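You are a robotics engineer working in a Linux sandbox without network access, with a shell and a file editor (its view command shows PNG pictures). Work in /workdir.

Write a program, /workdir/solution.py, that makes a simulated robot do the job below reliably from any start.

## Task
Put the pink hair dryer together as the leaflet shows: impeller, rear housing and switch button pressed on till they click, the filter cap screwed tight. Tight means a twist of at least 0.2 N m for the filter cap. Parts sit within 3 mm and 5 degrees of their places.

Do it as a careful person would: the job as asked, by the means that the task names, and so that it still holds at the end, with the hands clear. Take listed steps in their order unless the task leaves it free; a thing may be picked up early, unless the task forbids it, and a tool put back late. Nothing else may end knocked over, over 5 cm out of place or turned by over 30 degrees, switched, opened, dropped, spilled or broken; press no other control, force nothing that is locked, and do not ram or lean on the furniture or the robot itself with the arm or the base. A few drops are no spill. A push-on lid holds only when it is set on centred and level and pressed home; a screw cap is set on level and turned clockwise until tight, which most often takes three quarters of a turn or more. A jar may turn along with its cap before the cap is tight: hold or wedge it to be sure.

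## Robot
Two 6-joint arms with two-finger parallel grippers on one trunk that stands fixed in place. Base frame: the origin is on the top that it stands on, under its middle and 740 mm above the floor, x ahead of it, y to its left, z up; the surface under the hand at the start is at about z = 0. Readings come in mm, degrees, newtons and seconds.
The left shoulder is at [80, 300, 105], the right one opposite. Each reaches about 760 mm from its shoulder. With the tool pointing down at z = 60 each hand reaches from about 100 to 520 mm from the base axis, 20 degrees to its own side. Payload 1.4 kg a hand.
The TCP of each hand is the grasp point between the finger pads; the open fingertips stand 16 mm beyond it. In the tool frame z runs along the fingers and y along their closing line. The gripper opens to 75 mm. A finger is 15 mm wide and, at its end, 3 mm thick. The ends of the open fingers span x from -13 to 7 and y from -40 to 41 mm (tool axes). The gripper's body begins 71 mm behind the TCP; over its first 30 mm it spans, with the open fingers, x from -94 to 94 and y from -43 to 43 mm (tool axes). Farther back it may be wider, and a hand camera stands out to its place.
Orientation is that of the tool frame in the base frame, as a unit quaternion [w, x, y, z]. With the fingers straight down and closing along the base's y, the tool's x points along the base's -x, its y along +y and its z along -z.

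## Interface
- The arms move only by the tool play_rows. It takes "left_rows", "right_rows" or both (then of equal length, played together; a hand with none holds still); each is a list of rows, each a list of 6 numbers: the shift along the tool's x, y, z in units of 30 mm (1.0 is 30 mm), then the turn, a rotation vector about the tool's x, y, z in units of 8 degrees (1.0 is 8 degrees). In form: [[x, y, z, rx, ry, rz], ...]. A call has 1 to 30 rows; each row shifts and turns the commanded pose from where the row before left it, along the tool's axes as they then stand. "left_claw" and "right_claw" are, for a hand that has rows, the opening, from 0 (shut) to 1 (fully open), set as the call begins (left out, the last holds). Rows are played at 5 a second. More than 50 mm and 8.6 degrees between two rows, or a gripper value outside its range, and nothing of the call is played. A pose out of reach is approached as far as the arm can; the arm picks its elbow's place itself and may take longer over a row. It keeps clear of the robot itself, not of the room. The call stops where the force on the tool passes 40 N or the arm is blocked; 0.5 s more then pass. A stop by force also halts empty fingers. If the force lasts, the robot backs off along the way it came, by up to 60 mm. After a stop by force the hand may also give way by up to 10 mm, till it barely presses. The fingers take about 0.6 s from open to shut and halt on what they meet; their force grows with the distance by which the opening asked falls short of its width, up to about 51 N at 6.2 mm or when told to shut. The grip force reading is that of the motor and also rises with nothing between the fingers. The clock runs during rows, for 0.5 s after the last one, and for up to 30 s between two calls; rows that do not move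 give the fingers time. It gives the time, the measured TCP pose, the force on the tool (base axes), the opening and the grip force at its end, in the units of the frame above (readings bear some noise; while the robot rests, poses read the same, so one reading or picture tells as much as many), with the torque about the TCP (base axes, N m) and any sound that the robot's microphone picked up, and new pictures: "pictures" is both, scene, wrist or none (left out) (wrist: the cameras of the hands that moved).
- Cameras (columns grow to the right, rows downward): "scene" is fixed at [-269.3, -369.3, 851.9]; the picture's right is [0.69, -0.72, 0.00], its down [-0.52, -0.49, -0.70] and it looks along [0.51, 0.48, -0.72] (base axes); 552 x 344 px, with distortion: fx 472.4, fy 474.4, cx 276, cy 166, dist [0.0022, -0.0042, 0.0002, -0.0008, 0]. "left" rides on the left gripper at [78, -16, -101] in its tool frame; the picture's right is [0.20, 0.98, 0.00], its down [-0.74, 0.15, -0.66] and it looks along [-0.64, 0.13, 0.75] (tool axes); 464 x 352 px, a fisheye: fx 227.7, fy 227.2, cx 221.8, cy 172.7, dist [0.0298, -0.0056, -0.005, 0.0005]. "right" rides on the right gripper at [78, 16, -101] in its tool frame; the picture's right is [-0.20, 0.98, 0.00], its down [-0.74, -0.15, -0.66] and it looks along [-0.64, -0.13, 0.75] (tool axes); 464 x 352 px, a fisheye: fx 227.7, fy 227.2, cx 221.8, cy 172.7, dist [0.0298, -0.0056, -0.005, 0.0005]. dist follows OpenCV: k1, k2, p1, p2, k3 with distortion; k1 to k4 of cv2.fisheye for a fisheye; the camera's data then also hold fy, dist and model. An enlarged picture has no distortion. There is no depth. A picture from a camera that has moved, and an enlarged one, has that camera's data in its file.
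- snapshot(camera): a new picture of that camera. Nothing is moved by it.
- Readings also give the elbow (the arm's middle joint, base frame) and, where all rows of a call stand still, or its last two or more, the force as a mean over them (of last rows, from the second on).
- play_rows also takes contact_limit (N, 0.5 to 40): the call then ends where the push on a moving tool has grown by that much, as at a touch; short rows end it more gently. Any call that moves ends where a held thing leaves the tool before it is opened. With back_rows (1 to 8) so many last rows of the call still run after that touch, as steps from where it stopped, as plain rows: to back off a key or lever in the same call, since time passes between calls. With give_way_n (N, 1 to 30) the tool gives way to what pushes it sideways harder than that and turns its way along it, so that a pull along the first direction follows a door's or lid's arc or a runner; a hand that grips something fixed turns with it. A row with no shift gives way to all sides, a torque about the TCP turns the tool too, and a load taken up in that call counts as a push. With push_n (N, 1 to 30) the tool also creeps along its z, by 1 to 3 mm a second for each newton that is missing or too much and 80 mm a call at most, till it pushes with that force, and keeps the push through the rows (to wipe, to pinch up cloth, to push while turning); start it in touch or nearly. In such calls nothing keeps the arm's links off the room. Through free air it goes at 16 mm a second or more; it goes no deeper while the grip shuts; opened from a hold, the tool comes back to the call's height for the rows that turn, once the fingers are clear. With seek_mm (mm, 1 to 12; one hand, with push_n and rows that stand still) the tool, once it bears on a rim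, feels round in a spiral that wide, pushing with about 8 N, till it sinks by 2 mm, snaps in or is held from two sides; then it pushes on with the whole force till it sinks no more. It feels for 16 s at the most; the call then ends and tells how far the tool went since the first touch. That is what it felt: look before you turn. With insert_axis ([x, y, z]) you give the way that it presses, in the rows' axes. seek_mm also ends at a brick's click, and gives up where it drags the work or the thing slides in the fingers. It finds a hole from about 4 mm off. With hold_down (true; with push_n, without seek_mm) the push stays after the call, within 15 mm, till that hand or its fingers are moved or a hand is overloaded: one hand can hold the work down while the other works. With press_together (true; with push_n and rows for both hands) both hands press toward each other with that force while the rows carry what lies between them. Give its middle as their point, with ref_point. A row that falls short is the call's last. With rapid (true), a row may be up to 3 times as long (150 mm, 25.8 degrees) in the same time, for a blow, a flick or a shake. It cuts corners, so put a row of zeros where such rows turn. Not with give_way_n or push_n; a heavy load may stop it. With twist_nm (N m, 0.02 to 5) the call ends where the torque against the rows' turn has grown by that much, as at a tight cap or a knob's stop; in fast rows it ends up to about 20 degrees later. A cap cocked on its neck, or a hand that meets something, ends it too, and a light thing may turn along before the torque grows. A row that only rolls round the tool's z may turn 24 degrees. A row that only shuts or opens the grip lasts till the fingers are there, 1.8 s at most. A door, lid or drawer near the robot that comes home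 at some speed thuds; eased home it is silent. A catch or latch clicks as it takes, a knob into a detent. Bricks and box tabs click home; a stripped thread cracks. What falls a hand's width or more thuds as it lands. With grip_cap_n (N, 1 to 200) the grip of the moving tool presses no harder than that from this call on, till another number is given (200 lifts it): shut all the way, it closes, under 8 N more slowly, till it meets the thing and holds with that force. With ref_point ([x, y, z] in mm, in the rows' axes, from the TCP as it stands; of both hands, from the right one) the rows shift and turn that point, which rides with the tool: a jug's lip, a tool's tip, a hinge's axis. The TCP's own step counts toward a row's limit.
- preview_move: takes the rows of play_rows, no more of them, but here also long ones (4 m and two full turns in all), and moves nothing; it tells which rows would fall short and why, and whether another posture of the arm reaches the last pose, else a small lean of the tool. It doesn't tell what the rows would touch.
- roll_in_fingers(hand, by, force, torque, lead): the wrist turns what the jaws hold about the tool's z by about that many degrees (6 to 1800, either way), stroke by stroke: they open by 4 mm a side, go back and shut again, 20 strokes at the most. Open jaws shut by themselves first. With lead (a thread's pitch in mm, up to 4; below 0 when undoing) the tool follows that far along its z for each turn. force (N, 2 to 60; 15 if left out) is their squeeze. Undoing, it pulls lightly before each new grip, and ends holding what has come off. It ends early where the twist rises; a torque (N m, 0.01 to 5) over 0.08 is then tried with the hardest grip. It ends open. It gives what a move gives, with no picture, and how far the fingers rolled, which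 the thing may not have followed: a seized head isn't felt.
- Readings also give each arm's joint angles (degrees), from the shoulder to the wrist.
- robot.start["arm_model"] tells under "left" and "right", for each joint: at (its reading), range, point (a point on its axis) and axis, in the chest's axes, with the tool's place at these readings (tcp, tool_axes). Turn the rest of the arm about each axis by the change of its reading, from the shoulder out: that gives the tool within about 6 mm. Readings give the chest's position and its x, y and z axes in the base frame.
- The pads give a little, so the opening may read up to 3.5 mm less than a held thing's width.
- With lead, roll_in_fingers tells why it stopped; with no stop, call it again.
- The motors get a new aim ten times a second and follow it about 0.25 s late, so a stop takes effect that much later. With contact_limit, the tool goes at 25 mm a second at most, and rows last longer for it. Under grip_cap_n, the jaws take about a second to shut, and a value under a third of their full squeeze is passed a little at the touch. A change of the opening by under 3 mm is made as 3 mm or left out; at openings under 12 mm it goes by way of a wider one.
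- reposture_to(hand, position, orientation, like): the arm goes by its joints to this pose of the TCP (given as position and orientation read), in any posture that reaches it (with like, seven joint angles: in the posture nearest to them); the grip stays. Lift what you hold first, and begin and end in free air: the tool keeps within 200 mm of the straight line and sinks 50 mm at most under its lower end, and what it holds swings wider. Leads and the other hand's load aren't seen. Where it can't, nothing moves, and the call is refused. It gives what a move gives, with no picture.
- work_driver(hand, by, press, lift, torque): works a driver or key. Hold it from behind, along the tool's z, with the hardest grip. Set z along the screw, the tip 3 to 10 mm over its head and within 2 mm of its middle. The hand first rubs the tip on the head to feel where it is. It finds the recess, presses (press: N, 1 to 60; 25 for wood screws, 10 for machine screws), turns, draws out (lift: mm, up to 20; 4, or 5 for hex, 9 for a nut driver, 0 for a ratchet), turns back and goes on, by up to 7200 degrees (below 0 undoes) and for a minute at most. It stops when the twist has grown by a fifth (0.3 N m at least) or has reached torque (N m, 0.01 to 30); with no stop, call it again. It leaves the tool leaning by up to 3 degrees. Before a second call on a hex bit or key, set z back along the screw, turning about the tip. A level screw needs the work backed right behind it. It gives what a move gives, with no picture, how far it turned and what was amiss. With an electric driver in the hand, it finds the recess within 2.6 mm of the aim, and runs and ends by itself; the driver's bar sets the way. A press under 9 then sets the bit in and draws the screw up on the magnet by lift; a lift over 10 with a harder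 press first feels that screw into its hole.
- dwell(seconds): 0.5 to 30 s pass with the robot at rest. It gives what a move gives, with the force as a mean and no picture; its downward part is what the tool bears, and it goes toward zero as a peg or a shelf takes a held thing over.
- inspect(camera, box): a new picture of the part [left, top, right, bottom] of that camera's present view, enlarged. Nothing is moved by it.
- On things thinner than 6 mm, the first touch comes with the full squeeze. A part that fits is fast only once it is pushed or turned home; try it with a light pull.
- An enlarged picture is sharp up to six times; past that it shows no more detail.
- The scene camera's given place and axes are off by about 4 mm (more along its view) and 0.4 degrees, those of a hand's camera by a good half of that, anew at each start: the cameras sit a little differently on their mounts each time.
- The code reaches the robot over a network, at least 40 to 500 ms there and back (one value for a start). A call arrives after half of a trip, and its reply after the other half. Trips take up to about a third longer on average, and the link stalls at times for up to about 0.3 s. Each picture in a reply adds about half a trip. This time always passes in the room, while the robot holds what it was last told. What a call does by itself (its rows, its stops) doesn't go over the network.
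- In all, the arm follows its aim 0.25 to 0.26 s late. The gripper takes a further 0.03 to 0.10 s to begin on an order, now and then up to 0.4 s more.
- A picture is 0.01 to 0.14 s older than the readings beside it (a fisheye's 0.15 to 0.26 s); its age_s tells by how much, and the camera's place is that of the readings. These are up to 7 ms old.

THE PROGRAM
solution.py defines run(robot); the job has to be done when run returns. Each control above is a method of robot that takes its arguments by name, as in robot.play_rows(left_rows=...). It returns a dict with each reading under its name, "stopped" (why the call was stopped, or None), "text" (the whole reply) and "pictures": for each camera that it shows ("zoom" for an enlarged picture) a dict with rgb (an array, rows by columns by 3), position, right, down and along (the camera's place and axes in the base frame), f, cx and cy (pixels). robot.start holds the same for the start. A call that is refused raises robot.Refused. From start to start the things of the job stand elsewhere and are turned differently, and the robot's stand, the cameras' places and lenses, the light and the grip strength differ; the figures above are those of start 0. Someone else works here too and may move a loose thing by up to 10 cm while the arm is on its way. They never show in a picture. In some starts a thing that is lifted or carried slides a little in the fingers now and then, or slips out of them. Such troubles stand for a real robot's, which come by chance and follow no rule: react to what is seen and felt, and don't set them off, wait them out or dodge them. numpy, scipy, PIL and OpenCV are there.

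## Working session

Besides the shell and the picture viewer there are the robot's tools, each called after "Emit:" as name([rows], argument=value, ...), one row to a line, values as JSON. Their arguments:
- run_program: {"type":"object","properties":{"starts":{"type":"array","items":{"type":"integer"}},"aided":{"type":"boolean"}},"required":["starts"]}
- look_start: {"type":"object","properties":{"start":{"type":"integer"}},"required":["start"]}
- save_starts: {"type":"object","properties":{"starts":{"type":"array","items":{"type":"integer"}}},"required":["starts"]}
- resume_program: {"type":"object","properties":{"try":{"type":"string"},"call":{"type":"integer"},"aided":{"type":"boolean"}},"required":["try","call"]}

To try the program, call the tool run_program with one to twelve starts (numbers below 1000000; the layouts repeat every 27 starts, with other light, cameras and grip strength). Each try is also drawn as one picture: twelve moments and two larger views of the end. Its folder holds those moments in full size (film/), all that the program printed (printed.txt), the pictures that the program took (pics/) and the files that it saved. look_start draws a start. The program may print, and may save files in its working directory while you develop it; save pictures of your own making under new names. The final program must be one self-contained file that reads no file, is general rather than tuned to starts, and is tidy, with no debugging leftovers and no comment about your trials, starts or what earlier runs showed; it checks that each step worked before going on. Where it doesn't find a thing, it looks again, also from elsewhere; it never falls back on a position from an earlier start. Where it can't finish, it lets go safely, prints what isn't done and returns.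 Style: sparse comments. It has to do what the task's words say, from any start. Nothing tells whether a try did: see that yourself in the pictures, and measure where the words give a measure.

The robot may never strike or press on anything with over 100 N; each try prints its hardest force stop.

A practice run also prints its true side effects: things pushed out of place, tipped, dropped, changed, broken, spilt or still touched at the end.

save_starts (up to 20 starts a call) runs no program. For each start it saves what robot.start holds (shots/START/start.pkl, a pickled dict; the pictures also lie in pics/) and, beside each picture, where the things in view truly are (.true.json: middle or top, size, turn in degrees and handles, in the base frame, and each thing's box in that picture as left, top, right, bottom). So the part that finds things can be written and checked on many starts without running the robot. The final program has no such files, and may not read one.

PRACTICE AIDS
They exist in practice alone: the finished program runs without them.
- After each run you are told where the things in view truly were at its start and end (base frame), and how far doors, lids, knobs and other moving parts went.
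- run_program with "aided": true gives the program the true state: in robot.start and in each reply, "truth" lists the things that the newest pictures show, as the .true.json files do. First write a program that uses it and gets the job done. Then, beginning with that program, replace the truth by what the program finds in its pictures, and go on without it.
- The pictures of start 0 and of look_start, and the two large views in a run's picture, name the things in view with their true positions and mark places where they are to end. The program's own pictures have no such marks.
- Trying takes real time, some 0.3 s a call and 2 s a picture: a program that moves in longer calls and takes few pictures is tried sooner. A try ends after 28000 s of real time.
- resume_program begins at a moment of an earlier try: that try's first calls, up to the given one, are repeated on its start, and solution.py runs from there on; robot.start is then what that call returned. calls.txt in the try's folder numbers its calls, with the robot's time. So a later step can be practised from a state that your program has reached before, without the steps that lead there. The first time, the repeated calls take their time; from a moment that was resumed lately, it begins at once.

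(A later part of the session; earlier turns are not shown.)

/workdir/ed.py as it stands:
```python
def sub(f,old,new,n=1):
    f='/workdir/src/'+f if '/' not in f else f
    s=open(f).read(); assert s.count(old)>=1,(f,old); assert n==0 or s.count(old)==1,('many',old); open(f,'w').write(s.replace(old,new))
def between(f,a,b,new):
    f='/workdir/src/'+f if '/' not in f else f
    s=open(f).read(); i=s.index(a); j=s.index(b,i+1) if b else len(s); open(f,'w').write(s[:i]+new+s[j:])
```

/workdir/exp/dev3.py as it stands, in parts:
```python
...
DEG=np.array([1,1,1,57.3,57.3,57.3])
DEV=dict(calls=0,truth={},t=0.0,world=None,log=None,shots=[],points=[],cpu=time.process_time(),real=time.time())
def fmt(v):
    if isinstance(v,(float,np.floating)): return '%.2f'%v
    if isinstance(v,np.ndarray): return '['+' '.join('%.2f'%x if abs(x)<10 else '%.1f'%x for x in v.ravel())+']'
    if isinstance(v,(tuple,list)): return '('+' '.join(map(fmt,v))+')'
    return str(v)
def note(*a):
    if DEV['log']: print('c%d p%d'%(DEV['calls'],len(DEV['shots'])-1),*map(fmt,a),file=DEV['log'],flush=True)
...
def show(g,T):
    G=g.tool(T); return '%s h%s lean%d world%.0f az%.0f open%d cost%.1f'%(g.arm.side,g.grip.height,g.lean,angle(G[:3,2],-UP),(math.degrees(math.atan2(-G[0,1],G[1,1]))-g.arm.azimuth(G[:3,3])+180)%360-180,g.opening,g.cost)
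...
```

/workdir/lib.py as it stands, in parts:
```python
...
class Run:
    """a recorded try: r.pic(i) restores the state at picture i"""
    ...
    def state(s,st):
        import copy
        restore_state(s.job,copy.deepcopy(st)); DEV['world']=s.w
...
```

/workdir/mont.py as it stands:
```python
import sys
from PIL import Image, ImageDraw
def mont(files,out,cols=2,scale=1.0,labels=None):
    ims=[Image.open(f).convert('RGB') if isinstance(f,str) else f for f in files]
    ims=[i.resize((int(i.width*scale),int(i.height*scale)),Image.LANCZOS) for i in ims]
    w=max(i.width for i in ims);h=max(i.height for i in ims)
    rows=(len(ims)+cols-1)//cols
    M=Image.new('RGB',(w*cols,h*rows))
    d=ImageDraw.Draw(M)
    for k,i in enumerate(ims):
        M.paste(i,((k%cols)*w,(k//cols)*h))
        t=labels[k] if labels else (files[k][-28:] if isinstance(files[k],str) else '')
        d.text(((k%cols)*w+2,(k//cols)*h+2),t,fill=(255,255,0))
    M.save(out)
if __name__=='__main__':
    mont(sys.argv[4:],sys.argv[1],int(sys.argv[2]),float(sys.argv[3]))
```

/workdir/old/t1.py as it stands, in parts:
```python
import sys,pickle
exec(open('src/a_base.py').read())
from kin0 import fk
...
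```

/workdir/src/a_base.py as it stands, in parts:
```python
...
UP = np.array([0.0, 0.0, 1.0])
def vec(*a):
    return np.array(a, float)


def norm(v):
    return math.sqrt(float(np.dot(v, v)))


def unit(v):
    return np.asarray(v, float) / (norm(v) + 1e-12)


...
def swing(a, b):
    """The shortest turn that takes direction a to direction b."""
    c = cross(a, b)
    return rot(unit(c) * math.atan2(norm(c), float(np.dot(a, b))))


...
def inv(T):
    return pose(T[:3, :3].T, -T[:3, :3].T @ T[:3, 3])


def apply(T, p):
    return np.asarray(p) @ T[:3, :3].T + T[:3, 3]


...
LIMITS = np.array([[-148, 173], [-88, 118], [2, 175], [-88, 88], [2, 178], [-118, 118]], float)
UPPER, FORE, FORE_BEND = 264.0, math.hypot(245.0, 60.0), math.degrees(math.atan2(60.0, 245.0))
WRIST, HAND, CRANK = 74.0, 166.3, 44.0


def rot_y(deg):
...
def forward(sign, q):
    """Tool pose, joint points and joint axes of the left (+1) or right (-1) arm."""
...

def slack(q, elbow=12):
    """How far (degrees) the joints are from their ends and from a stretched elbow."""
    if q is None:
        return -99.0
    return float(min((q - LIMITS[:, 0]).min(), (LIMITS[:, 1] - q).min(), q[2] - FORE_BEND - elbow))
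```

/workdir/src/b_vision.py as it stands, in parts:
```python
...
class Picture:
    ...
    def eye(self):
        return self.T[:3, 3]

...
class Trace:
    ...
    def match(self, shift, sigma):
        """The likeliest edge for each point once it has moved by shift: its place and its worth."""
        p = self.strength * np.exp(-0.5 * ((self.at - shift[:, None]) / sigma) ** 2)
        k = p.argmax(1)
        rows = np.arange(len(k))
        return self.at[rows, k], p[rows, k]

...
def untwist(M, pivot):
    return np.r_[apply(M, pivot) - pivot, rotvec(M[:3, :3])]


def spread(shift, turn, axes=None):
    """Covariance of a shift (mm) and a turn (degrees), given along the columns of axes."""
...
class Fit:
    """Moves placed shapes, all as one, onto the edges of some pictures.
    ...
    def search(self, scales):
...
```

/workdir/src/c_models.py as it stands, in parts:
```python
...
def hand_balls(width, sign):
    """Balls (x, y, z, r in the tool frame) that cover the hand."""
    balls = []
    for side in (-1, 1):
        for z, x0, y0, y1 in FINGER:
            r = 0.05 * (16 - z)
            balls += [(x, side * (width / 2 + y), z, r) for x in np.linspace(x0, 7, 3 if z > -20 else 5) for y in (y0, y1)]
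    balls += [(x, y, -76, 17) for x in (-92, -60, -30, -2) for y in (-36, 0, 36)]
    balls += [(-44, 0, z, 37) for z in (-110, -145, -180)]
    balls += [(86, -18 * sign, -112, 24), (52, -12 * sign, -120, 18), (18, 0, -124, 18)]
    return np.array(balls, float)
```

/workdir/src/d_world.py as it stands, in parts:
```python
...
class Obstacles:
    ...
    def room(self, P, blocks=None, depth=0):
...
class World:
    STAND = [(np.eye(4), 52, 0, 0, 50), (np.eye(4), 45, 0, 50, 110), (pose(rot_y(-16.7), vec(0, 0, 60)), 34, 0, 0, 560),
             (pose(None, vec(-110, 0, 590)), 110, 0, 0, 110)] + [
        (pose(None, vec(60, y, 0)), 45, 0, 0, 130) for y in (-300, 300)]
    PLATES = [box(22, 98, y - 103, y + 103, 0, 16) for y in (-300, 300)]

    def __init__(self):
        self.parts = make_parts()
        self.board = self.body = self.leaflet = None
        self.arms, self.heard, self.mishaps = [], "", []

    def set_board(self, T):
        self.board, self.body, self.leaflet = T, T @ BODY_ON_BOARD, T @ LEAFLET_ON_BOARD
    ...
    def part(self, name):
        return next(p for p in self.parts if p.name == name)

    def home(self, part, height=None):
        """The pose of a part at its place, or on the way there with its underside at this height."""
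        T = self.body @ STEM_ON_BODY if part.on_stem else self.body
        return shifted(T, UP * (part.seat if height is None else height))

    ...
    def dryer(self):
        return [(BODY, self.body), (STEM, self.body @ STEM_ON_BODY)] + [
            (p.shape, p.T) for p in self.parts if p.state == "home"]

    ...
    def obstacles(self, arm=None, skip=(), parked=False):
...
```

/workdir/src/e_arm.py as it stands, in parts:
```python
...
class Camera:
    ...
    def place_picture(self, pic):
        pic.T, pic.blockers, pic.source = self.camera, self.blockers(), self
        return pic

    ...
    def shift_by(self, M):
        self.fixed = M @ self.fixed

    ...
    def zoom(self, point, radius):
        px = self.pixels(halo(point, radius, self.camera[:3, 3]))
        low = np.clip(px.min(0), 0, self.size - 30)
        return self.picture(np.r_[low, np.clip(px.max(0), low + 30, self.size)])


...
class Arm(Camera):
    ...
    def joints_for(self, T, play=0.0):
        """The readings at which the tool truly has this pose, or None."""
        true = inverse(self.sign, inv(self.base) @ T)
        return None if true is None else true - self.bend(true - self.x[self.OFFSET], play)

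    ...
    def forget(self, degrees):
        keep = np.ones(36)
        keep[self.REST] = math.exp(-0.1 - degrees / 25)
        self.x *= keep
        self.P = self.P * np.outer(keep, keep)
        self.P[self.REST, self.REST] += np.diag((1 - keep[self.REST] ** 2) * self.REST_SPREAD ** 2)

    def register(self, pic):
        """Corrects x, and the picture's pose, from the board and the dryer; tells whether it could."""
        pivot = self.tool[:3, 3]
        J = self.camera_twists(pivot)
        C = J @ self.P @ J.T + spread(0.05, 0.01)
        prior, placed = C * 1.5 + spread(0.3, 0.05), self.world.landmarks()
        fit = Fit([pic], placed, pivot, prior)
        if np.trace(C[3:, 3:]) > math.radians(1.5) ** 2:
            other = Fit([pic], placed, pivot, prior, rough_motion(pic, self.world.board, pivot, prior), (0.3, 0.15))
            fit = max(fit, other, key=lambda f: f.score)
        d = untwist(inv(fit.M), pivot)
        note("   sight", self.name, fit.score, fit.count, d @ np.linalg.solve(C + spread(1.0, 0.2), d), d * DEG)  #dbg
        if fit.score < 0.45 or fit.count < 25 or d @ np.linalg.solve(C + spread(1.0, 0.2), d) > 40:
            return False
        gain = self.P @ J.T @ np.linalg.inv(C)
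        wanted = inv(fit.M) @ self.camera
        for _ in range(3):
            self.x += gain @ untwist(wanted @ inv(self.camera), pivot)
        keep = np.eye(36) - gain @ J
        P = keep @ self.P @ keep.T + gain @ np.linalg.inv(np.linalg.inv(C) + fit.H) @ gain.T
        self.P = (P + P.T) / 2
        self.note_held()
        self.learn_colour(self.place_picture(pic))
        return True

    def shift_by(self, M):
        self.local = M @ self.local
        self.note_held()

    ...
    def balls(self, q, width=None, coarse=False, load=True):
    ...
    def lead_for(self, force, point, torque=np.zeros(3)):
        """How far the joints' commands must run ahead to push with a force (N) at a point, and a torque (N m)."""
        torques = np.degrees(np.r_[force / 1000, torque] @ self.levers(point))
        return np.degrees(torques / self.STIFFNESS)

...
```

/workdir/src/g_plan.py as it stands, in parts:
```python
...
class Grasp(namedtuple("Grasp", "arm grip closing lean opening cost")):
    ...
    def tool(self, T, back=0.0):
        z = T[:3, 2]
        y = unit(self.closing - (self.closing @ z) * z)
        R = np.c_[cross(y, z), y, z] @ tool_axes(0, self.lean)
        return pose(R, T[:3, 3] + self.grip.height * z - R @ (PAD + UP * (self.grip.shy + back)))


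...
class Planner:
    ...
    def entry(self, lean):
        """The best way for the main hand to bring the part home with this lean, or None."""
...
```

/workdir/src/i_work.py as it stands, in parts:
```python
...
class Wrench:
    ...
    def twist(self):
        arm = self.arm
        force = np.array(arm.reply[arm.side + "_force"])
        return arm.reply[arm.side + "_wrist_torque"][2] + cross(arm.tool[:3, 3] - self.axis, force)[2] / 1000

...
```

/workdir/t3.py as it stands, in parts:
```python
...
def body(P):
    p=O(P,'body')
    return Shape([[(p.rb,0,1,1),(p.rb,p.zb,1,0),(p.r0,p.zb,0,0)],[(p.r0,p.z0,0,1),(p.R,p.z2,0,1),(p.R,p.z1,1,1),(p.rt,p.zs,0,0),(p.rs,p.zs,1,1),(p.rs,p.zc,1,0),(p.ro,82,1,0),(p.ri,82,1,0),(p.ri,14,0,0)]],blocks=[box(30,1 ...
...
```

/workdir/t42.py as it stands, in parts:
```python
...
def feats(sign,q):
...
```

```bash
cd /workdir && python - <<'E'
from ed import *
sub('a_base.py','''def slack(q, elbow=12):
    """How far (degrees) the joints are from their ends and from a stretched elbow."""
    if q is None:
        return -99.0
    return float(min((q - LIMITS[:, 0]).min(), (LIMITS[:, 1] - q).min(), q[2] - FORE_BEND - elbow))''','''def slack(q, elbow=12):
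    """How far (degrees) the joints are from their ends, from a stretched elbow and from folding the hand into the arm."""
    if q is None:
        return -99.0
    fold = q[2] + q[3]
    return float(min((q - LIMITS[:, 0]).min(), (LIMITS[:, 1] - q).min(), q[2] - FORE_BEND - elbow,
                     206 - fold, camera_room(q) / 3 if fold > 150 else 99))


def camera_room(q):
    """The gap between the hand's camera and its own upper arm."""
    T, (_, shoulder, elbow, *_), _ = forward(1, q)
    d, upper = apply(T, CAMERA_BOX) - shoulder, unit(elbow - shoulder)
    along = min(max(d @ upper, 0.0), UPPER)
    return norm(d - along * upper) - max(53.0, 64 - along / 7)''')
sub('a_base.py','WRIST, HAND, CRANK = 74.0, 166.3, 44.0\n','WRIST, HAND, CRANK = 74.0, 166.3, 44.0\nCAMERA_BOX = vec(86, -18, -112)\n')
sub('c_models.py','(86, -18 * sign, -112, 24)','(*CAMERA_BOX * (1, sign, 1), 24)')
sub('d_world.py','y + 103, 0, 16)','y + 103, 0, 50)')
E
cat > t43.py <<'E'
from t42 import *
w=Run(22,22).w
for a in w.arms: a.x[:]=0
ob=w.obstacles()
def ok(sign,q):
    a=[a for a in w.arms if a.sign==sign][0]
    B=a.balls(q,75); return slack(q,4),(ob.room(B[:,:3],depth=999)-B[:,3]).min()
n=0
for s,q,p in bad:
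    sl,c=ok(s,q)
    if sl>0 and c>0: n+=1; f=feats(s,q); print(fmt((s,q,sl,c,f['tcp'],f['w'])))
print(n,len(bad))
print('last good refused',np.mean([min(ok(s,p))<0 for s,q,p in bad]),'all good refused',np.mean([min(ok(s,q))<0 for s,q in good]))
E
python t43.py | tail -40
```

```text
(1 [40.0 -29.1 134.3 67.6 97.8 6.61] 0.17 28.17 [111.0 70.2 86.3] [9.92 41.2 182.2])
(-1 [-2.83 -64.4 158.3 43.7 103.6 25.1] 0.80 3.90 [161.6 -29.0 58.0] [48.7 54.3 81.9])
(-1 [74.5 -45.0 145.6 59.7 78.6 -42.9] 0.75 2.32 [33.1 132.9 66.2] [69.3 14.0 135.6])
(1 [45.5 -31.3 132.5 66.1 76.4 -13.9] 0.31 32.43 [81.5 124.3 100.4] [25.8 25.5 186.4])
(-1 [63.5 -32.0 144.4 59.5 82.5 67.2] 2.14 9.15 [9.51 158.1 57.5] [-69.1 159.3 176.2])
(1 [59.7 -4.65 129.4 72.7 84.0 -17.3] 2.48 4.22 [57.7 107.3 60.7] [49.6 53.8 192.4])
(1 [47.6 -10.9 136.3 58.4 90.0 -17.6] 0.25 9.69 [108.8 99.8 34.2] [61.7 34.7 151.7])
(-1 [66.1 -52.7 157.3 44.0 93.0 69.4] 4.73 1.84 [41.5 173.4 46.7] [-70.5 149.3 131.3])
(-1 [32.1 -35.2 137.3 59.3 63.4 -5.67] 0.20 18.16 [89.8 139.6 101.1] [13.6 42.6 172.2])
(-1 [-16.7 -45.4 148.6 52.1 81.8 -39.5] 0.53 3.50 [147.5 -48.1 58.5] [21.4 -69.3 121.2])
(1 [37.8 -3.31 135.5 70.1 70.6 8.01] 0.46 4.09 [41.4 109.3 53.2] [21.0 82.0 191.5])
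(-1 [75.9 -53.9 159.4 39.7 86.7 -110.0] 6.93 5.72 [81.9 195.6 62.8] [160.0 123.6 157.6])
(1 [49.7 -20.2 135.9 68.2 81.8 -31.3] 1.82 1.67 [77.7 93.1 61.7] [63.2 6.79 173.9])
(-1 [14.0 -24.3 134.9 66.5 94.9 5.87] 0.15 24.71 [128.7 22.1 73.6] [33.5 35.6 178.6])
(-1 [20.7 -58.5 137.0 66.4 99.8 12.7] 0.13 15.09 [124.0 26.9 129.6] [-12.6 34.0 169.1])
(1 [9.33 -56.1 159.0 34.0 105.6 -29.5] 0.81 4.71 [189.2 -35.3 63.0] [50.6 -53.6 89.9])
(1 [75.2 -52.2 157.8 28.7 80.6 8.15] 0.46 7.97 [19.5 204.8 62.2] [-27.2 72.0 83.6])
(1 [76.4 -27.3 146.9 57.5 71.6 75.0] 1.64 5.88 [-56.8 159.3 52.1] [-106.2 159.2 185.6])
(-1 [58.5 -43.5 155.5 41.6 97.5 -33.3] 0.35 3.17 [122.2 112.2 32.5] [72.1 -2.94 99.6])
(1 [-5.80 -58.6 159.6 38.2 86.8 17.1] 0.44 0.77 [172.2 4.88 45.7] [43.8 54.3 82.1])
20 324
last good refused 0.7530864197530864 all good refused 0.1589840075258702
```

```bash
cd /workdir && cat t27.py; cat > t44.py <<'E'
from lib import *
for n,starts in((22,range(14,26)),(21,(3,6,7,10,5,0,4,38,36,39)),(19,(1,2,8,13))):
  for s in starts:
    r=Run(n,s); r.state(r.points[0][1]); w=r.w; arm=r.job.hands.main; out=[]
    for p in w.parts:
        if p.snaps:
            pl=Planner(w,p,arm); L=[]
            for lean in(20,25,30,35,40,45):
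                g=pl.entry(lean)
                if not g: L.append(' --'); continue
                arm.q=arm.joints_for(g.tool(w.home(p,p.release))); arm.aim=arm.q.copy()
                lead=arm.lead_for(-UP,w.home(p)[:3,3])
                f=next((f for f in range(0,41) if slack(arm.q+1+lead*f)<-1),41); L.append('%3d'%f)
            out.append(''.join(L))
        p.state,p.T='home',w.home(p)
    print(s,'r=%d'%norm((w.body[:3,3]-arm.root)[:2]),' |'.join(out))
E
python t44.py
```

```text
"""t27.py RUN starts: offline planner test"""
from lib import *
def az(g,T):
    G=g.tool(T); return f"{g.arm.side[0]} h{g.grip.height} l{g.lean} wl{angle(G[:3,2],-UP):.0f} c{g.cost:.1f}"
for n in map(int,sys.argv[2:]):
    r=Run(int(sys.argv[1]),n); r.state(r.points[0][1]); w=r.w; main=r.job.hands.main
    for p in w.parts:
        txt='%d '%n+p.name.split()[-1][:4]+str(round(p.tilt)); t0=time.time()
        for k in range(4):
            P=Planner(w,p,main); d=p.tilt<4 and P.direct(p.T)
            if d and (d[0]<7 or k): txt+=f' DIRECT {d[0]:.1f}'; break
            m=P.detour()
            if not m: txt+=' FAIL'+(f' direct {d[0]:.1f}' if d else ''); break
            T,take,goal,leave=m; txt+=f' [{P.dbg:.1f}: {az(take,T)} -> T{angle(goal[:3,2],UP):.0f} {az(leave,goal)}]'; p.T=goal
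        if k or 'FAIL' in txt: print(txt,round(time.time()-t0,1))
        p.T=w.home(p); p.state='home'
14 r=397  41 41 41 41 41 41 | -- 41 41 41 41 41 | 41 41 41 41 41 35
15 r=408  41 41 41 41 41 41 | -- 41 41 41 41 41 | 41 41 41 41 41 37
16 r=329  41 41 41 41 41 38 | 41 41 41 41 41 39 | 41 41 40 28 20 16
17 r=378  41 41 41 41 41 41 | -- 41 41 41 41 41 | 41 41 41 41 41 41
18 r=367  41 41 41 41 41 41 | -- 41 41 41 41 41 | 41 41 41 41 32 24
19 r=367  41 41 41 41 41 41 | -- 41 41 41 41 41 | 41 41 41 41 41 41
20 r=300  41 41 41 41 35 26 | 41 41 41 41 38 30 | 41 41 40 27 19 12
21 r=390  41 41 41 41 41 41 | -- 41 41 41 41 41 | 41 41 41 41 41 32
22 r=289  41 41 41 39 34 24 | -- 41 41 39 35 29 | 41 41 41 41 41 27
23 r=363  41 41 41 41 41 41 | -- 41 41 41 41 41 | 41 41 41 41 41 41
24 r=297  41 41 41 41 37 27 | -- 41 41 41 39 31 | 41 41 41 41 41 41
25 r=326  41 41 41 41 41 36 | 41 41 41 41 41 40 | 41 41 41 39 23 19
3 r=377  41 41 41 41 41 41 | -- 41 41 41 41 41 | 41 41 41 41 41 41
6 r=358  41 41 41 41 41 41 | -- 41 41 41 41 41 | 41 41 41 37 27 22
7 r=299  41 41 41 41 36 29 | -- 41 41 41 36 33 | 41 41 41 41 41 41
10 r=365  41 41 41 41 41 41 | -- 41 41 41 41 41 | 41 41 41 41 41 41
5 r=319  41 41 41 41 41 34 | 41 41 41 41 41 37 | 41 41 41 27 19 16
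0 r=277  41 41 41 38 30 21 | 41 41 41 38 34 26 | 41 41 41 41 41 41
4 r=340  41 41 41 41 41 41 | 41 41 41 41 41 41 | 41 41 41 41 41 41
38 r=322  41 41 41 41 41 33 | 41 41 41 41 41 38 | 41 41 41 38 20 17
36 r=387  41 41 41 41 41 41 | -- -- 41 41 41 41 | 41 41 41 41 41 41
39 r=345  41 41 41 41 41 41 | 41 41 41 41 41 41 | 41 41 41 41 41 41
1 r=293  41 41 41 40 35 25 | -- 41 41 41 36 29 | 41 41 41 41 41 41
2 r=389  41 41 41 41 41 41 | -- 41 41 41 41 41 | 41 41 41 41 40 31
8 r=332  41 41 41 41 41 34 | -- 41 41 41 41 38 | 41 41 41 41 41 41
13 r=387  41 41 41 41 41 41 | -- 41 41 41 41 41 | 41 41 41 41 41 35
```

```bash
cd /workdir && sed -n '/^class Trace/,$p' src/b_vision.py; cat ho.py; python ho.py 21 22 | cut -c1-220
```

```text
class Trace:
    """The visible edges of some placed shapes in a picture, and how they move with a small
    shift and turn about a pivot."""

    def __init__(self, pic, placed, pivot, spacing=7.0):
        cols = []
        for k, (shape, T) in enumerate(placed):
            eye = apply(inv(T), pic.eye)
            depth = max(60.0, float((T[:3, 3] - pic.eye) @ pic.T[:3, 2]))
            P, D, w, ids = shape.edges(eye, spacing * depth / pic.f)
            cols.append((apply(T, P), D @ T[:3, :3].T, w, ids + 1000 * k))
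        P, D, w, ids = (np.concatenate(c) for c in zip(*cols))
        uv, X = pic.project(P)
        ok = pic.inside(uv, 3) & (X[:, 2] > 20)
        own = np.ones(len(P), bool)
        own[ok] = unblocked(P[ok], pic.eye, placed)
        self.possible = float(w[own].sum())
        ok &= own
        ok[ok] = unblocked(P[ok], pic.eye, [b for b in pic.blockers if all(b[0] is not s for s, _ in placed)])
        self.pic, self.index = pic, np.flatnonzero(ok)
        self.P, self.uv, self.w, self.ids, X = P[ok], uv[ok], w[ok], ids[ok], X[ok]
        d = D[ok] @ pic.T[:3, :3]
        t = d[:, :2] - X[:, :2] * d[:, 2:] / X[:, 2:]
        length = np.linalg.norm(t, axis=1, keepdims=True)
        self.t = t / (length + 1e-9)
        self.w = self.w * np.minimum(1, length[:, 0] + 0.1)
        self.n = np.c_[-self.t[:, 1], self.t[:, 0]]
        g = np.c_[self.n, -(self.n * X[:, :2]).sum(1) / X[:, 2]] * (pic.f / X[:, 2:])
        self.g = g @ pic.T[:3, :3].T
        self.J = np.c_[self.g, np.cross(self.P - pivot, self.g)]

    def scan(self, reach, stride=1.0):
        """Edge strength (0 to 1) across each point, at self.s pixels from it."""
        sigma = 0.9 if stride < 1.5 else 1.6 if stride < 3 else 2.8
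        m = int(math.ceil(reach / stride)) + 2
        s = np.arange(-m, m + 1) * stride
        side = np.arange(-2, 3) * 1.5
        uv = self.uv[:, None, None] + s[None, :, None, None] * self.n[:, None, None]
        uv = uv + side[None, None, :, None] * self.t[:, None, None]
        v = lookup(self.pic.tones(sigma), uv)
        self.across = v.mean(2)
        g = np.linalg.norm(self.across[:, 2:] - self.across[:, :-2], axis=2) / (2 * stride)
        along = np.linalg.norm(v[:, 1:-1, 3:].mean(2) - v[:, 1:-1, :2].mean(2), axis=2) / 4.5
        g = np.maximum(g - 0.5 * along, 0) * (sigma + 0.6)
        a, b, c = g[:, :-2], g[:, 1:-1], g[:, 2:]
        peak = (b > a) & (b >= c)
        self.s = s[2:-2]
        self.at = self.s + stride * np.where(peak, 0.5 * (a - c) / np.minimum(a - 2 * b + c, -1e-9), 0)
        self.strength = np.where(peak, b * b / (b * b + 0.03 ** 2) * (0.75 + 0.25 * np.minimum(b / 0.25, 1)), 0)
        self.stride = stride
        return self

    def match(self, shift, sigma):
        """The likeliest edge for each point once it has moved by shift: its place and its worth."""
        p = self.strength * np.exp(-0.5 * ((self.at - shift[:, None]) / sigma) ** 2)
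        k = p.argmax(1)
        rows = np.arange(len(k))
        return self.at[rows, k], p[rows, k]

    def table(self, sigma):
        """The worth of each place across each point."""
        m = int(math.ceil(2 * sigma / self.stride))
        padded = np.pad(self.strength, ((0, 0), (m, m)))
        n = self.strength.shape[1]
        return np.max([padded[:, m + k:m + k + n] * math.exp(-0.5 * (k * self.stride / sigma) ** 2)
                       for k in range(-m, m + 1)], axis=0).astype(np.float32)


def twist(d, pivot):
    R = rot(d[3:])
    return pose(R, pivot + d[:3] - R @ pivot)


def untwist(M, pivot):
    return np.r_[apply(M, pivot) - pivot, rotvec(M[:3, :3])]


def spread(shift, turn, axes=None):
    """Covariance of a shift (mm) and a turn (degrees), given along the columns of axes."""
    C = np.diag(np.r_[np.broadcast_to(shift, 3), np.radians(np.broadcast_to(turn, 3))] ** 2.0)
    if axes is None:
        return C
    B = np.kron(np.eye(2), axes)
    return B @ C @ B.T


class Fit:
    """Moves placed shapes, all as one, onto the edges of some pictures.
    M is the motion found, score the share of their edges that the pictures bear out."""

    DRAWS = np.random.default_rng(0).normal(size=(1500, 6))

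    def __init__(self, pics, placed, pivot, prior, start=None, scales=(1.0, 0.5, 0.25), spacing=7.0):
        self.pics, self.placed, self.pivot, self.spacing = pics, placed, np.array(pivot, float), spacing
        self.prior, self.M = prior, np.eye(4) if start is None else start
        self.score = self.seen = self.count = 0.0
        self.H = np.zeros((6, 6))
        self.search(scales)
        for sigmas in ((4, 3, 2.2), (2.2, 1.6, 1.2), (1.2, 1.0)):
            self.polish(sigmas)

    def traces(self, spacing):
        placed = [(s, self.M @ T) for s, T in self.placed]
        out = [Trace(p, placed, apply(self.M, self.pivot), spacing) for p in self.pics]
        self.possible = sum(t.possible for t in out)
        return [t for t in out if len(t.w) > 3]

    def search(self, scales):
        root = np.linalg.cholesky(self.prior)
        for scale in scales:
            traces = self.traces(self.spacing * 1.5)
            if not traces:
                return
            wide = max(np.percentile(np.linalg.norm(t.J @ root, axis=1), 80) for t in traces) * scale
            if wide < 1.5:
                return
            reach = min(3 * wide + 3, 110)
            for t in traces:
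                t.scan(reach, max(1.0, reach / 30))
            here = np.linalg.solve(root, untwist(self.M, self.pivot))
            best, size = np.zeros((1, 6)), 1.3 * scale
            for blur in (0.3, 0.17, 0.1):
                z = (best[:, None] + size * self.DRAWS.reshape(len(best), -1, 6)).reshape(-1, 6)
                z[:len(best)] = best
                worth = -0.004 * ((z + here) ** 2).sum(1)
                total = sum(t.w.sum() for t in traces)
                for t in traces:
                    tab = t.table(max(1.2, blur * min(wide, 30)))
                    k = np.rint(((z @ root.T) @ t.J.T - t.s[0]) / t.stride).astype(int)
                    ok = (k >= 0) & (k < tab.shape[1])
                    worth += (tab[np.arange(len(t.w)), np.clip(k, 0, tab.shape[1] - 1)] * ok) @ t.w / total
                best, size = z[np.argsort(-worth)[:15]], size * 0.35
            self.M = twist(root @ best[0], apply(self.M, self.pivot)) @ self.M

    def polish(self, sigmas):
        self.last = traces = [t.scan(3 * sigmas[0] + 2) for t in self.traces(self.spacing)]
        if not traces:
            self.score = self.seen = self.count = 0.0
            return
        here, stiff, d = untwist(self.M, self.pivot), np.linalg.inv(self.prior), np.zeros(6)
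        for sigma in np.repeat(sigmas, 2):
            H, b = np.zeros((6, 6)), np.zeros(6)
            for t in traces:
                t.found, t.worth = t.match(t.J @ d, sigma)
                w = t.w * t.worth / (0.15 + t.worth) * np.sqrt(t.worth) / (1.5 * sigma) ** 2
                H += t.J.T @ (t.J * w[:, None])
                b += t.J.T @ (w * t.found)
            d = np.linalg.solve(H + stiff, b - stiff @ here)
        self.H = H
        self.M = twist(d, apply(self.M, self.pivot)) @ self.M
        self.count = sum(t.w.sum() for t in traces)
        self.score = sum(t.w @ t.worth for t in traces) / self.count
        self.seen = self.count / max(self.possible, 1e-6)
import sys,glob,re
for n in sys.argv[1:]:
  for f in sorted(glob.glob('runs/%03d_start*/log.txt'%int(n))):
    t=open(f).read()
    for m in re.finditer(r'TIGHTEN(.*?)(?=checkpoint|END)',t,re.S):
        s=m[1]; h=s.split(); L=s.split('holding')[0]
        si=re.findall(r'sight \w+ (\S+) \S+ (\S+) \[(\S+ \S+ \S+)',L)[1:2]
        tq=[max(abs(float(x)) for x in g.split()) for g in re.findall(r'turned .*\((.*)\)',s)]
        print(re.search(r'start(\d+)',f)[1],h[1],h[2][4:],h[4],'|',h[9][4:],h[11],*si[0] if si else '','| F',*re.findall(r'focus \w+ 0(\S+)',L),'| w',*re.findall(r'holding (\S+)',s),'tq',max(tq[:-1]+[0]),tq[-1:])
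0 h100 80 az61 | 30 az-10 0.62 5.60 -0.54 -0.67 -5.63 | F .48 .51 .51 | w 65.70 tq 0.3 [0.81]
10 h100 80 az51 | 30 az-20 0.64 1.87 -0.57 -1.07 1.07 | F .50 .51 .55 | w 65.50 tq 0.18 [0.75]
3 h100 80 az51 | 30 az-30 0.54 6.23 -4.23 -5.38 -2.72 | F .44 .46 .51 | w 66.00 tq 0.18 [0.35]
30 h100 80 az51 | 30 az-30 0.61 9.34 -6.64 -3.82 -5.90 | F .48 .47 .54 | w 66.30 tq 0.27 [0.48]
34 h100 80 az-41 | 35 az41 0.63 8.74 1.81 4.64 -2.34 | F .50 .51 .57 | w 66.10 tq 0.24 [0.46]
36 h100 80 az-51 | 35 az41 0.67 6.35 7.16 7.95 1.86 | F .51 .53 .55 | w 65.90 tq 0.32 [0.46]
38 h100 80 az51 | 30 az-31 0.58 1.91 -0.75 -1.50 2.05 | F .53 .55 .60 | w 65.50 tq 0.32 [0.53]
39 h100 80 az-41 | 35 az41 0.61 7.21 5.31 7.16 2.44 | F .47 .48 .51 | w 65.70 tq 0.27 [0.45]
4 h100 80 az-41 | 35 az41 0.65 2.47 1.30 1.19 0.52 | F .46 .51 .53 | w 65.90 tq 0.21 [0.49]
5 h100 80 az51 | 30 az-41 0.62 2.88 1.59 -1.88 2.33 | F .51 .52 .59 | w 66.10 tq 0.37 [0.3]
6 h100 80 az41 | 35 az-31 0.62 16.03 5.33 -6.65 0.87 | F .49 .53 .56 | w 65.50 tq 0.21 [0.48]
7 h100 80 az-41 | 35 az41 0.62 2.88 -1.31 1.96 0.87 | F .46 .47 .50 | w 65.60 tq 0.22 [0.57]
14 h100 80 az51 | 35 az-20 0.72 4.22 -1.78 -1.78 1.58 | F .52 .57 .60 | w 66.10 tq 0.27 [0.55]
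15 h100 80 az41 | 35 az-30 0.64 5.20 -2.10 -1.75 1.19 | F .49 .52 .58 | w 65.50 tq 0.26 [0.43]
16 h100 80 az51 | 30 az-41 0.67 3.55 2.23 -4.98 -2.27 | F .52 .56 .62 | w 66.50 tq 0.33 [0.54]
17 h100 80 az-61 | 35 az51 0.59 3.07 1.08 3.03 -0.41 | F .45 .47 .48 | w 66.40 tq 0.32 [0.58]
18 h100 80 az51 | 35 az-20 0.67 3.16 0.20 0.38 -0.99 | F .45 .55 .61 | w 66.10 tq 0.4 [0.64]
19 h100 80 az-51 | 35 az41 0.67 4.83 5.41 7.96 -0.16 | F .47 .51 .52 | w 66.10 tq 0.36 [0.52]
20 h100 80 az51 | 30 az-41 0.71 5.10 7.00 -2.86 1.26 | F .53 .56 .56 | w 66.00 tq 0.24 [0.53]
21 h100 80 az61 | 30 az-30 0.63 3.01 5.03 -3.31 -0.59 | F .46 .57 .62 | w 65.70 tq 0.26 [0.61]
23 h100 80 az-51 | 35 az31 0.55 20.16 1.14 10.4 3.70 | F .45 .48 .50 | w 65.80 tq 0.23 [0.46]
24 h100 80 az-41 | 35 az31 0.60 7.10 -4.50 7.12 0.12 | F .44 .49 .50 | w 66.00 tq 0.22 [0.5]
25 h100 80 az51 | 30 az-31 0.51 9.82 13.3 -4.58 -2.34 | F .28 .32 .30 .36 .33 .32 | w 63.90 tq 0 [0.6]
```

```bash
cd /workdir && cat > t45.py <<'E'
from lib import *
rng=np.random.default_rng(0)
res={}
for n,starts in((22,[s for s in range(14,26) if s!=22]),(21,(3,6,7,10,5,0,4,38,36,39,30,34))):
  for s in starts:
    r=Run(n,s); w=r.w
    idx=[i for i,d in enumerate(r.S) if 'tighten' in d['tag']]
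    out=[]
    for i in idx[2:5:2]:
        pic=r.pic(i); cap=w.part('filter cap'); placed=w.dryer()+[(cap.shape,cap.T)]; point=w.body[:3,3]+UP*100
        def fit(sd,turn,**k): return Fit([pic],placed,point,spread(sd,turn),**k)
        ref=max((fit(1.5,.35),fit(6,.7),fit(10,.7)),key=lambda f:f.score); T0=inv(ref.M)@pic.T
        L=[]
        for k in range(4):
            d=np.r_[unit(rng.normal(size=3))*12,np.radians(rng.normal(size=3)*0.6)]
            pic.T=twist(d,point)@T0
            for name,f in(('n',fit(1.5,.35)),('w6',fit(6,1.4)),('w8',fit(8,.7))):
                err=norm(untwist(inv(f.M)@pic.T@inv(T0),point)[:3]); res.setdefault(name,[]).append((err,f.score,f.score/ref.score))
        out+=[ref.score,untwist(ref.M,point)[:3]]
    print(s,fmt(out))
for k,v in res.items():
    v=np.array(v); ok=v[:,0]<3; print(k,ok.mean(),'right',np.percentile(v[ok,1],[0,5,50]),'wrong',np.percentile(v[~ok,1],[50,95,100]) if (~ok).any() else '')
E
python t45.py
```

```text
14 (0.55 [0.06 -0.16 0.22] 0.56 [0.02 -0.08 0.21])
15 (0.52 [-0.03 -0.23 0.22] 0.55 [0.04 -0.06 0.22])
16 (0.55 [0.06 -0.17 0.20] 0.61 [0.01 -0.11 0.20])
17 (0.49 [0.16 0.30 0.06] 0.46 [0.09 0.10 0.05])
18 (0.50 [0.06 -0.28 0.17] 0.55 [0.02 -0.10 0.24])
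19 (0.52 [0.08 0.12 0.06] 0.51 [0.05 0.13 0.02])
20 (0.55 [0.16 -0.29 0.05] 0.56 [0.09 -0.09 0.08])
21 (0.50 [-0.05 0.30 0.56] 0.59 [0.05 -0.18 0.10])
23 (0.51 [0.03 -0.00 0.11] 0.49 [0.04 0.26 -0.07])
24 (0.48 [-0.01 0.05 0.19] 0.48 [0.02 0.20 0.06])
25 (0.50 [0.21 -3.28 -10.4] 0.53 [0.19 -3.32 -13.5])
3 (0.48 [-0.03 -0.23 0.07] 0.45 [-0.03 -0.40 -0.10])
6 (0.52 [-0.00 -0.22 0.20] 0.52 [0.08 0.00 0.38])
7 (0.49 [0.04 0.15 0.10] 0.48 [0.08 0.17 0.04])
10 (0.53 [-0.07 0.12 0.28] 0.56 [-0.02 -0.14 0.12])
5 (0.53 [0.10 -0.38 0.08] 0.54 [-0.04 -0.06 0.26])
0 (0.50 [0.16 -0.37 0.11] 0.54 [-0.14 0.57 0.81])
4 (0.50 [0.04 0.11 0.09] 0.52 [0.06 0.20 0.02])
38 (0.54 [0.08 -0.12 0.26] 0.56 [0.08 -0.16 0.17])
36 (0.55 [0.11 0.21 0.07] 0.53 [0.06 0.15 0.04])
39 (0.47 [-0.00 -0.51 0.56] 0.51 [0.06 0.20 0.01])
30 (0.52 [-0.01 0.09 0.24] 0.54 [-0.05 -0.19 0.11])
34 (0.54 [0.12 0.26 0.07] 0.55 [0.01 0.09 0.14])
n 0.043478260869565216 right [0.32 0.35 0.47] wrong [0.2  0.29 0.44]
w6 0.9836956521739131 right [0.45 0.47 0.52] wrong [0.38 0.38 0.38]
w8 0.9945652173913043 right [0.45 0.47 0.52] wrong [0.28 0.28 0.28]
```

```bash
cd /workdir && cat > fo.py <<'E'
import sys,glob,re,pickle,numpy as np,collections
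S=collections.defaultdict(list)
for n in sys.argv[1:]:
  for f in sorted(glob.glob('runs/%03d_start*/log.txt'%int(n))):
    part=''; by=collections.OrderedDict()
    for l in open(f):
        m=re.search(r'(PUT IN|FETCH) \w+ (\w+)',l)
        if m: part=m[2]
        if 'TIGHTEN' in l: part='tighten'
        m=re.match(r'c\d+ p(\d+) +(focus|sight) (\w+) (\S+) (\S+)',l)
        if m: by.setdefault((int(m[1]),part,m[2],m[3]),[]).append((float(m[4]),round(float(m[5]))))
    low=[]
    for (p,part,kind,cam),v in by.items():
        if not f.startswith('runs/022_start25'): S[kind,part if kind=='focus' else ''].append(v[0][0])
        if v[0][0]<(0.42 if kind=='focus' else 0.52): low.append('%s%d %s %s %s'%(kind[0],p,part[:3],cam[0],' '.join('%.2f/%d'%x for x in v)))
    if low: print(f[5:-8],len(low),' | '.join(low[:7]))
for k,v in S.items(): print(k,len(v),np.percentile(v,[0,1,5,25,50]).round(2))
E
python fo.py 21 22
```

```text
021_start0 4 s91 mot l 0.49/149 | s135 hou l 0.50/327 | f250 but l 0.00/0 0.00/0 | f251 but r 0.00/0 0.00/0
021_start10 2 f400 but l 0.00/0 0.00/0 | f401 but s 0.00/0 0.00/0
021_start3 13 s10  r 0.51/168 | s11  r 0.51/160 | s12  r 0.49/160 | s132 imp r 0.51/207 | s145 imp r 0.50/125 | s266 but r 0.43/106 | f279 but r 0.23/14 0.00/0
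021_start30 11 f149 imp r 0.39/432 | f263 but r 0.11/14 0.00/0 | f267 but r 0.12/31 0.00/0 | f269 but r 0.07/14 0.00/0 | f271 but r 0.04/14 0.00/0 | f273 but r 0.02/14 0.00/0 | f277 but r 0.09/14 0.00/0
021_start34 3 f177 imp r 0.40/412 | f283 but r 0.00/0 0.00/0 | f284 but s 0.00/0 0.00/0
021_start36 4 f368 but r 0.00/0 0.87/4 | f369 but l 0.00/0 0.00/0 | f370 but r 0.00/0 0.00/0 | f371 but s 0.00/0 0.00/0
021_start38 5 f240 but l 0.41/47 | f242 but l 0.39/48 | f245 but r 0.00/0 0.00/0 | f246 but l 0.00/0 0.00/0 | f247 but r 0.00/0 0.00/0
021_start39 3 f119 imp r 0.41/376 | f225 but r 0.00/0 0.00/0 | f226 but l 0.00/0 0.00/0
021_start4 2 f298 but r 0.00/0 0.00/0 | f299 but l 0.00/0 0.00/0
021_start5 5 s11  r 0.50/132 | s12  r 0.49/137 | s56  r 0.50/129 | f308 but l 0.00/0 0.00/0 | f309 but r 0.00/0 0.00/0
021_start6 6 s11  r 0.48/143 | s12  r 0.47/138 | s253 tig r 0.50/138 | f269 but s 0.00/0 0.00/0 | f270 but l 0.00/0 0.00/0 | f271 but r 0.00/0 0.00/0
021_start7 13 s47 lin r 0.50/134 | s107 cor l 0.51/150 | f152 imp l 0.39/406 | f154 imp l 0.40/431 | f156 imp l 0.40/431 | f158 imp l 0.40/436 | f160 imp l 0.40/427
022_start14 2 f241 but l 0.00/0 0.00/0 | f242 but r 0.00/0 0.00/0
022_start15 3 f158 hou l 0.39/53 | f255 but l 0.00/0 0.00/0 | f256 but r 0.00/0 0.00/0
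022_start16 4 f237 but l 0.00/0 0.00/0 | f238 but s 0.00/0 0.00/0 | f239 but l 0.00/0 0.00/0 | f240 but r 0.00/0 0.00/0
022_start17 14 s6  l 0.49/148 | s7  l 0.51/152 | s47 lin l 0.51/146 | s97 cor l 0.47/154 | s107 cor l 0.44/144 | f153 imp l 0.35/363 0.39/359 | f155 imp l 0.36/395 0.36/395
022_start18 6 f154 imp l 0.41/384 | s194 cap l 0.48/236 | f262 but l 0.00/0 0.00/0 | f263 but s 0.00/0 0.00/0 | f264 but l 0.00/0 0.00/0 | f265 but r 0.00/0 0.00/0
022_start19 3 f126 imp l 0.41/368 | f249 but r 0.00/0 0.00/0 | f250 but l 0.00/0 0.00/0
022_start20 2 f240 but l 0.00/0 0.00/0 | f241 but r 0.00/0 0.00/0
022_start21 4 f243 but l 0.00/0 0.00/0 | f244 but s 0.00/0 0.00/0 | f245 but l 0.00/0 0.00/0 | f246 but r 0.00/0 0.00/0
022_start23 12 s6  l 0.51/151 | s7  l 0.51/154 | s58 lin l 0.49/128 | f140 imp l 0.40/379 | f142 imp l 0.41/402 | f144 imp l 0.41/411 | f146 imp l 0.41/411
022_start24 7 f111 imp l 0.38/423 | f113 imp l 0.39/448 | f115 imp l 0.39/439 | f117 imp l 0.39/449 | f120 imp r 0.41/391 | f219 but r 0.00/0 0.00/0 | f220 but l 0.00/0 0.00/0
022_start25 145 s12  r 0.43/130 | f59 lin r 0.12/229 0.60/244 | s225 tig r 0.51/171 | f226 tig r 0.28/205 0.32/210 | f227 tig r 0.30/200 0.36/205 | f228 tig r 0.33/204 0.32/202 | s230 tig r 0.46/138
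('sight', '') 904 [0.43 0.49 0.54 0.61 0.67]
('focus', 'liner') 504 [0.48 0.54 0.6  0.63 0.67]
('focus', 'core') 316 [0.53 0.55 0.57 0.6  0.63]
('focus', 'motor') 290 [0.47 0.54 0.56 0.59 0.62]
('focus', 'impeller') 262 [0.35 0.38 0.4  0.44 0.47]
('focus', 'housing') 280 [0.39 0.42 0.45 0.51 0.56]
('focus', 'filter') 258 [0.42 0.46 0.48 0.55 0.58]
('focus', 'cap') 234 [0.39 0.45 0.5  0.56 0.6 ]
('focus', 'tighten') 328 [0.44 0.45 0.48 0.57 0.63]
('focus', 'button') 236 [0.   0.   0.   0.   0.58]
```

```bash
cd /workdir && python - <<'E'
from ed import *
between('e_arm.py','''        """A picture of a place, with the camera's pose corrected''','''    def zoom(self''','''        """A picture of a place, with the camera's pose corrected by the known things there; sure, if they show."""
        pic = self.zoom(point, radius)
        prior = spread([1.5, 1.5, depth_doubt], 0.35, swing(UP, point - pic.eye))
        fit = Fit([pic], placed, point, prior)
        note("   focus", self.name, fit.score, fit.count, untwist(fit.M, point) * DEG)  #dbg
        if fit.score < 0.46:
            wide = Fit([pic], placed, point, 16 * prior)
            note("   focus", self.name, wide.score, wide.count, untwist(wide.M, point) * DEG)  #dbg
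            if wide.score > max(fit.score + 0.05, 0.42) + 3 / (wide.count + 1):
                fit = wide
        pic.sure = fit.score > 0.37 and fit.count > 15
        if pic.sure:
            self.shift_by(inv(fit.M))
        return self.place_picture(pic)

''')
E
sed -n '/def focus/,/def zoom/p' src/e_arm.py; cat ed.py; sed -n '/^class Picture/,/def project/p' src/b_vision.py
```

```text
    def focus(self, point, radius, placed, depth_doubt=1.5):
        """A picture of a place, with the camera's pose corrected by the known things there; sure, if they show."""
        pic = self.zoom(point, radius)
        prior = spread([1.5, 1.5, depth_doubt], 0.35, swing(UP, point - pic.eye))
        fit = Fit([pic], placed, point, prior)
        note("   focus", self.name, fit.score, fit.count, untwist(fit.M, point) * DEG)  #dbg
        if fit.score < 0.46:
            wide = Fit([pic], placed, point, 16 * prior)
            note("   focus", self.name, wide.score, wide.count, untwist(wide.M, point) * DEG)  #dbg
            if wide.score > max(fit.score + 0.05, 0.42) + 3 / (wide.count + 1):
                fit = wide
        pic.sure = fit.score > 0.37 and fit.count > 15
        if pic.sure:
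            self.shift_by(inv(fit.M))
        return self.place_picture(pic)

    def zoom(self, point, radius):
def sub(f,old,new,n=1):
    f='/workdir/src/'+f if '/' not in f else f
    s=open(f).read(); assert s.count(old)>=1,(f,old); assert n==0 or s.count(old)==1,('many',old); open(f,'w').write(s.replace(old,new))
def between(f,a,b,new):
    f='/workdir/src/'+f if '/' not in f else f
    s=open(f).read(); i=s.index(a); j=s.index(b,i+1) if b else len(s); open(f,'w').write(s[:i]+new+s[j:])
class Picture:
    """An undistorted picture; T is the camera's pose as far as it is known."""

    def __init__(self, data):
        self.rgb = np.ascontiguousarray(data["rgb"], np.uint8)
        self.h, self.w = self.rgb.shape[:2]
        self.f, self.c = float(data["f"]), vec(data["cx"], data["cy"])
        U, _, V = np.linalg.svd(np.array([data["right"], data["down"], data["along"]]).T)
        self.read = pose(U @ V, data["position"])
        self.T = self.read.copy()
        self.blockers, self.source, self.shares = [], None, None
        self._smooth = {}

    @property
    def eye(self):
        return self.T[:3, 3]

    def project(self, P):
```

```bash
cd /workdir && python - <<'E'
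from ed import *
sub('b_vision.py','self.blockers, self.source, self.shares = [], None, None','self.blockers, self.source, self.shares, self.sure = [], None, None, False')
sub('e_arm.py','''            fit = max(fit, other, key=lambda f: f.score)
''','''            fit = max(fit, other, key=lambda f: f.score)
        if fit.score < 0.58:
            wide = Fit([pic], placed, pivot, 3 * C + spread(2, 0.4))
            fit = wide if wide.score > fit.score + 0.04 else fit
''')
E
cat > t46.py <<'E'
from lib import *
DEV['log']=sys.stdout
for n,s,idx in((22,25,(11,12,58,225,230)),(21,3,(10,11,12,132,145,266)),(22,17,(6,7,47,97,107)),(21,6,(11,12,253)),(22,23,(6,58)),(21,0,(91,135)),(22,18,(194,))):
    r=Run(n,s)
    for i in idx:
        if 'sight' not in r.S[i]['tag']: continue
        st=[p for c,p in r.points if c<=r.S[i]['call']] or [r.points[0][1]]
        r.state(st[-1]); pic=r.pic(i,False); arm=pic.source; arm.local=np.eye(4); x=arm.x.copy(); arm.forget(100); arm.x=x
        print(n,s,i,end=' '); arm.register(arm.place_picture(pic))
E
python t46.py
```

```text
22 25 11 c21 p-1    sight right 0.52 121.45 1.73 [0.36 -1.40 -1.51 -0.50 -0.00 -0.12]
22 25 12 c23 p-1    sight right 0.47 136.60 10.95 [-5.99 -0.39 -0.35 0.36 1.22 0.60]
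22 25 225 c440 p-1    sight right 0.64 182.65 23.37 [14.2 -3.37 9.49 0.04 -0.53 -0.46]
22 25 230 c475 p-1    sight right 0.47 136.16 5.16 [-2.77 0.91 0.03 0.27 0.42 0.62]
21 3 10 c19 p-1    sight right 0.49 168.95 2.08 [-0.84 2.34 0.07 0.13 0.04 0.37]
21 3 11 c21 p-1    sight right 0.50 160.07 0.82 [0.54 -0.86 0.45 -0.20 -0.10 -0.29]
21 3 12 c23 p-1    sight right 0.48 159.64 2.62 [1.73 1.84 1.39 0.29 -0.24 0.23]
21 3 132 c287 p-1    sight right 0.51 208.30 7.78 [1.92 -3.10 0.15 0.14 -0.37 -1.03]
21 3 145 c314 p-1    sight right 0.50 122.96 2.50 [2.34 0.00 -1.44 -0.03 0.09 -0.40]
21 3 266 c733 p-1    sight right 0.43 106.20 1.27 [-0.33 1.44 0.56 -0.08 0.16 0.20]
22 17 6 c12 p-1    sight left 0.49 147.84 0.71 [-0.45 -1.09 0.32 -0.28 0.02 -0.12]
22 17 7 c14 p-1    sight left 0.50 152.32 3.04 [0.87 -0.75 1.57 -0.40 -0.68 -0.00]
22 17 47 c63 p-1    sight left 0.51 145.54 1.13 [0.61 -0.69 1.01 -0.34 -0.32 0.09]
22 17 97 c177 p-1    sight left 0.47 153.67 0.52 [-1.17 -0.26 0.41 -0.16 -0.04 0.01]
22 17 107 c194 p-1    sight left 0.44 144.43 0.52 [0.65 0.24 0.01 -0.15 -0.21 0.14]
21 6 11 c21 p-1    sight right 0.47 142.49 6.92 [2.44 -2.39 -0.70 -0.93 -0.52 -0.05]
21 6 12 c23 p-1    sight right 0.47 138.37 2.82 [0.24 0.66 -0.60 -0.26 -0.13 0.70]
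21 6 253 c668 p-1    sight right 0.49 138.00 2.22 [-0.70 1.48 0.60 0.27 0.06 0.48]
22 23 6 c12 p-1    sight left 0.52 151.40 5.42 [1.35 2.59 -0.06 0.55 -0.25 0.69]
22 23 58 c80 p-1    sight left 0.49 127.97 0.49 [-0.18 -1.05 0.46 -0.11 -0.02 -0.18]
21 0 91 c171 p-1    sight left 0.49 148.54 1.65 [0.44 0.97 -0.19 0.19 0.04 0.46]
21 0 135 c268 p-1    sight left 0.50 326.63 0.95 [-0.53 0.34 0.71 -0.10 -0.20 -0.06]
22 18 194 c389 p-1    sight left 0.47 236.44 1.43 [1.17 0.06 -1.06 -0.13 -0.23 0.05]
```

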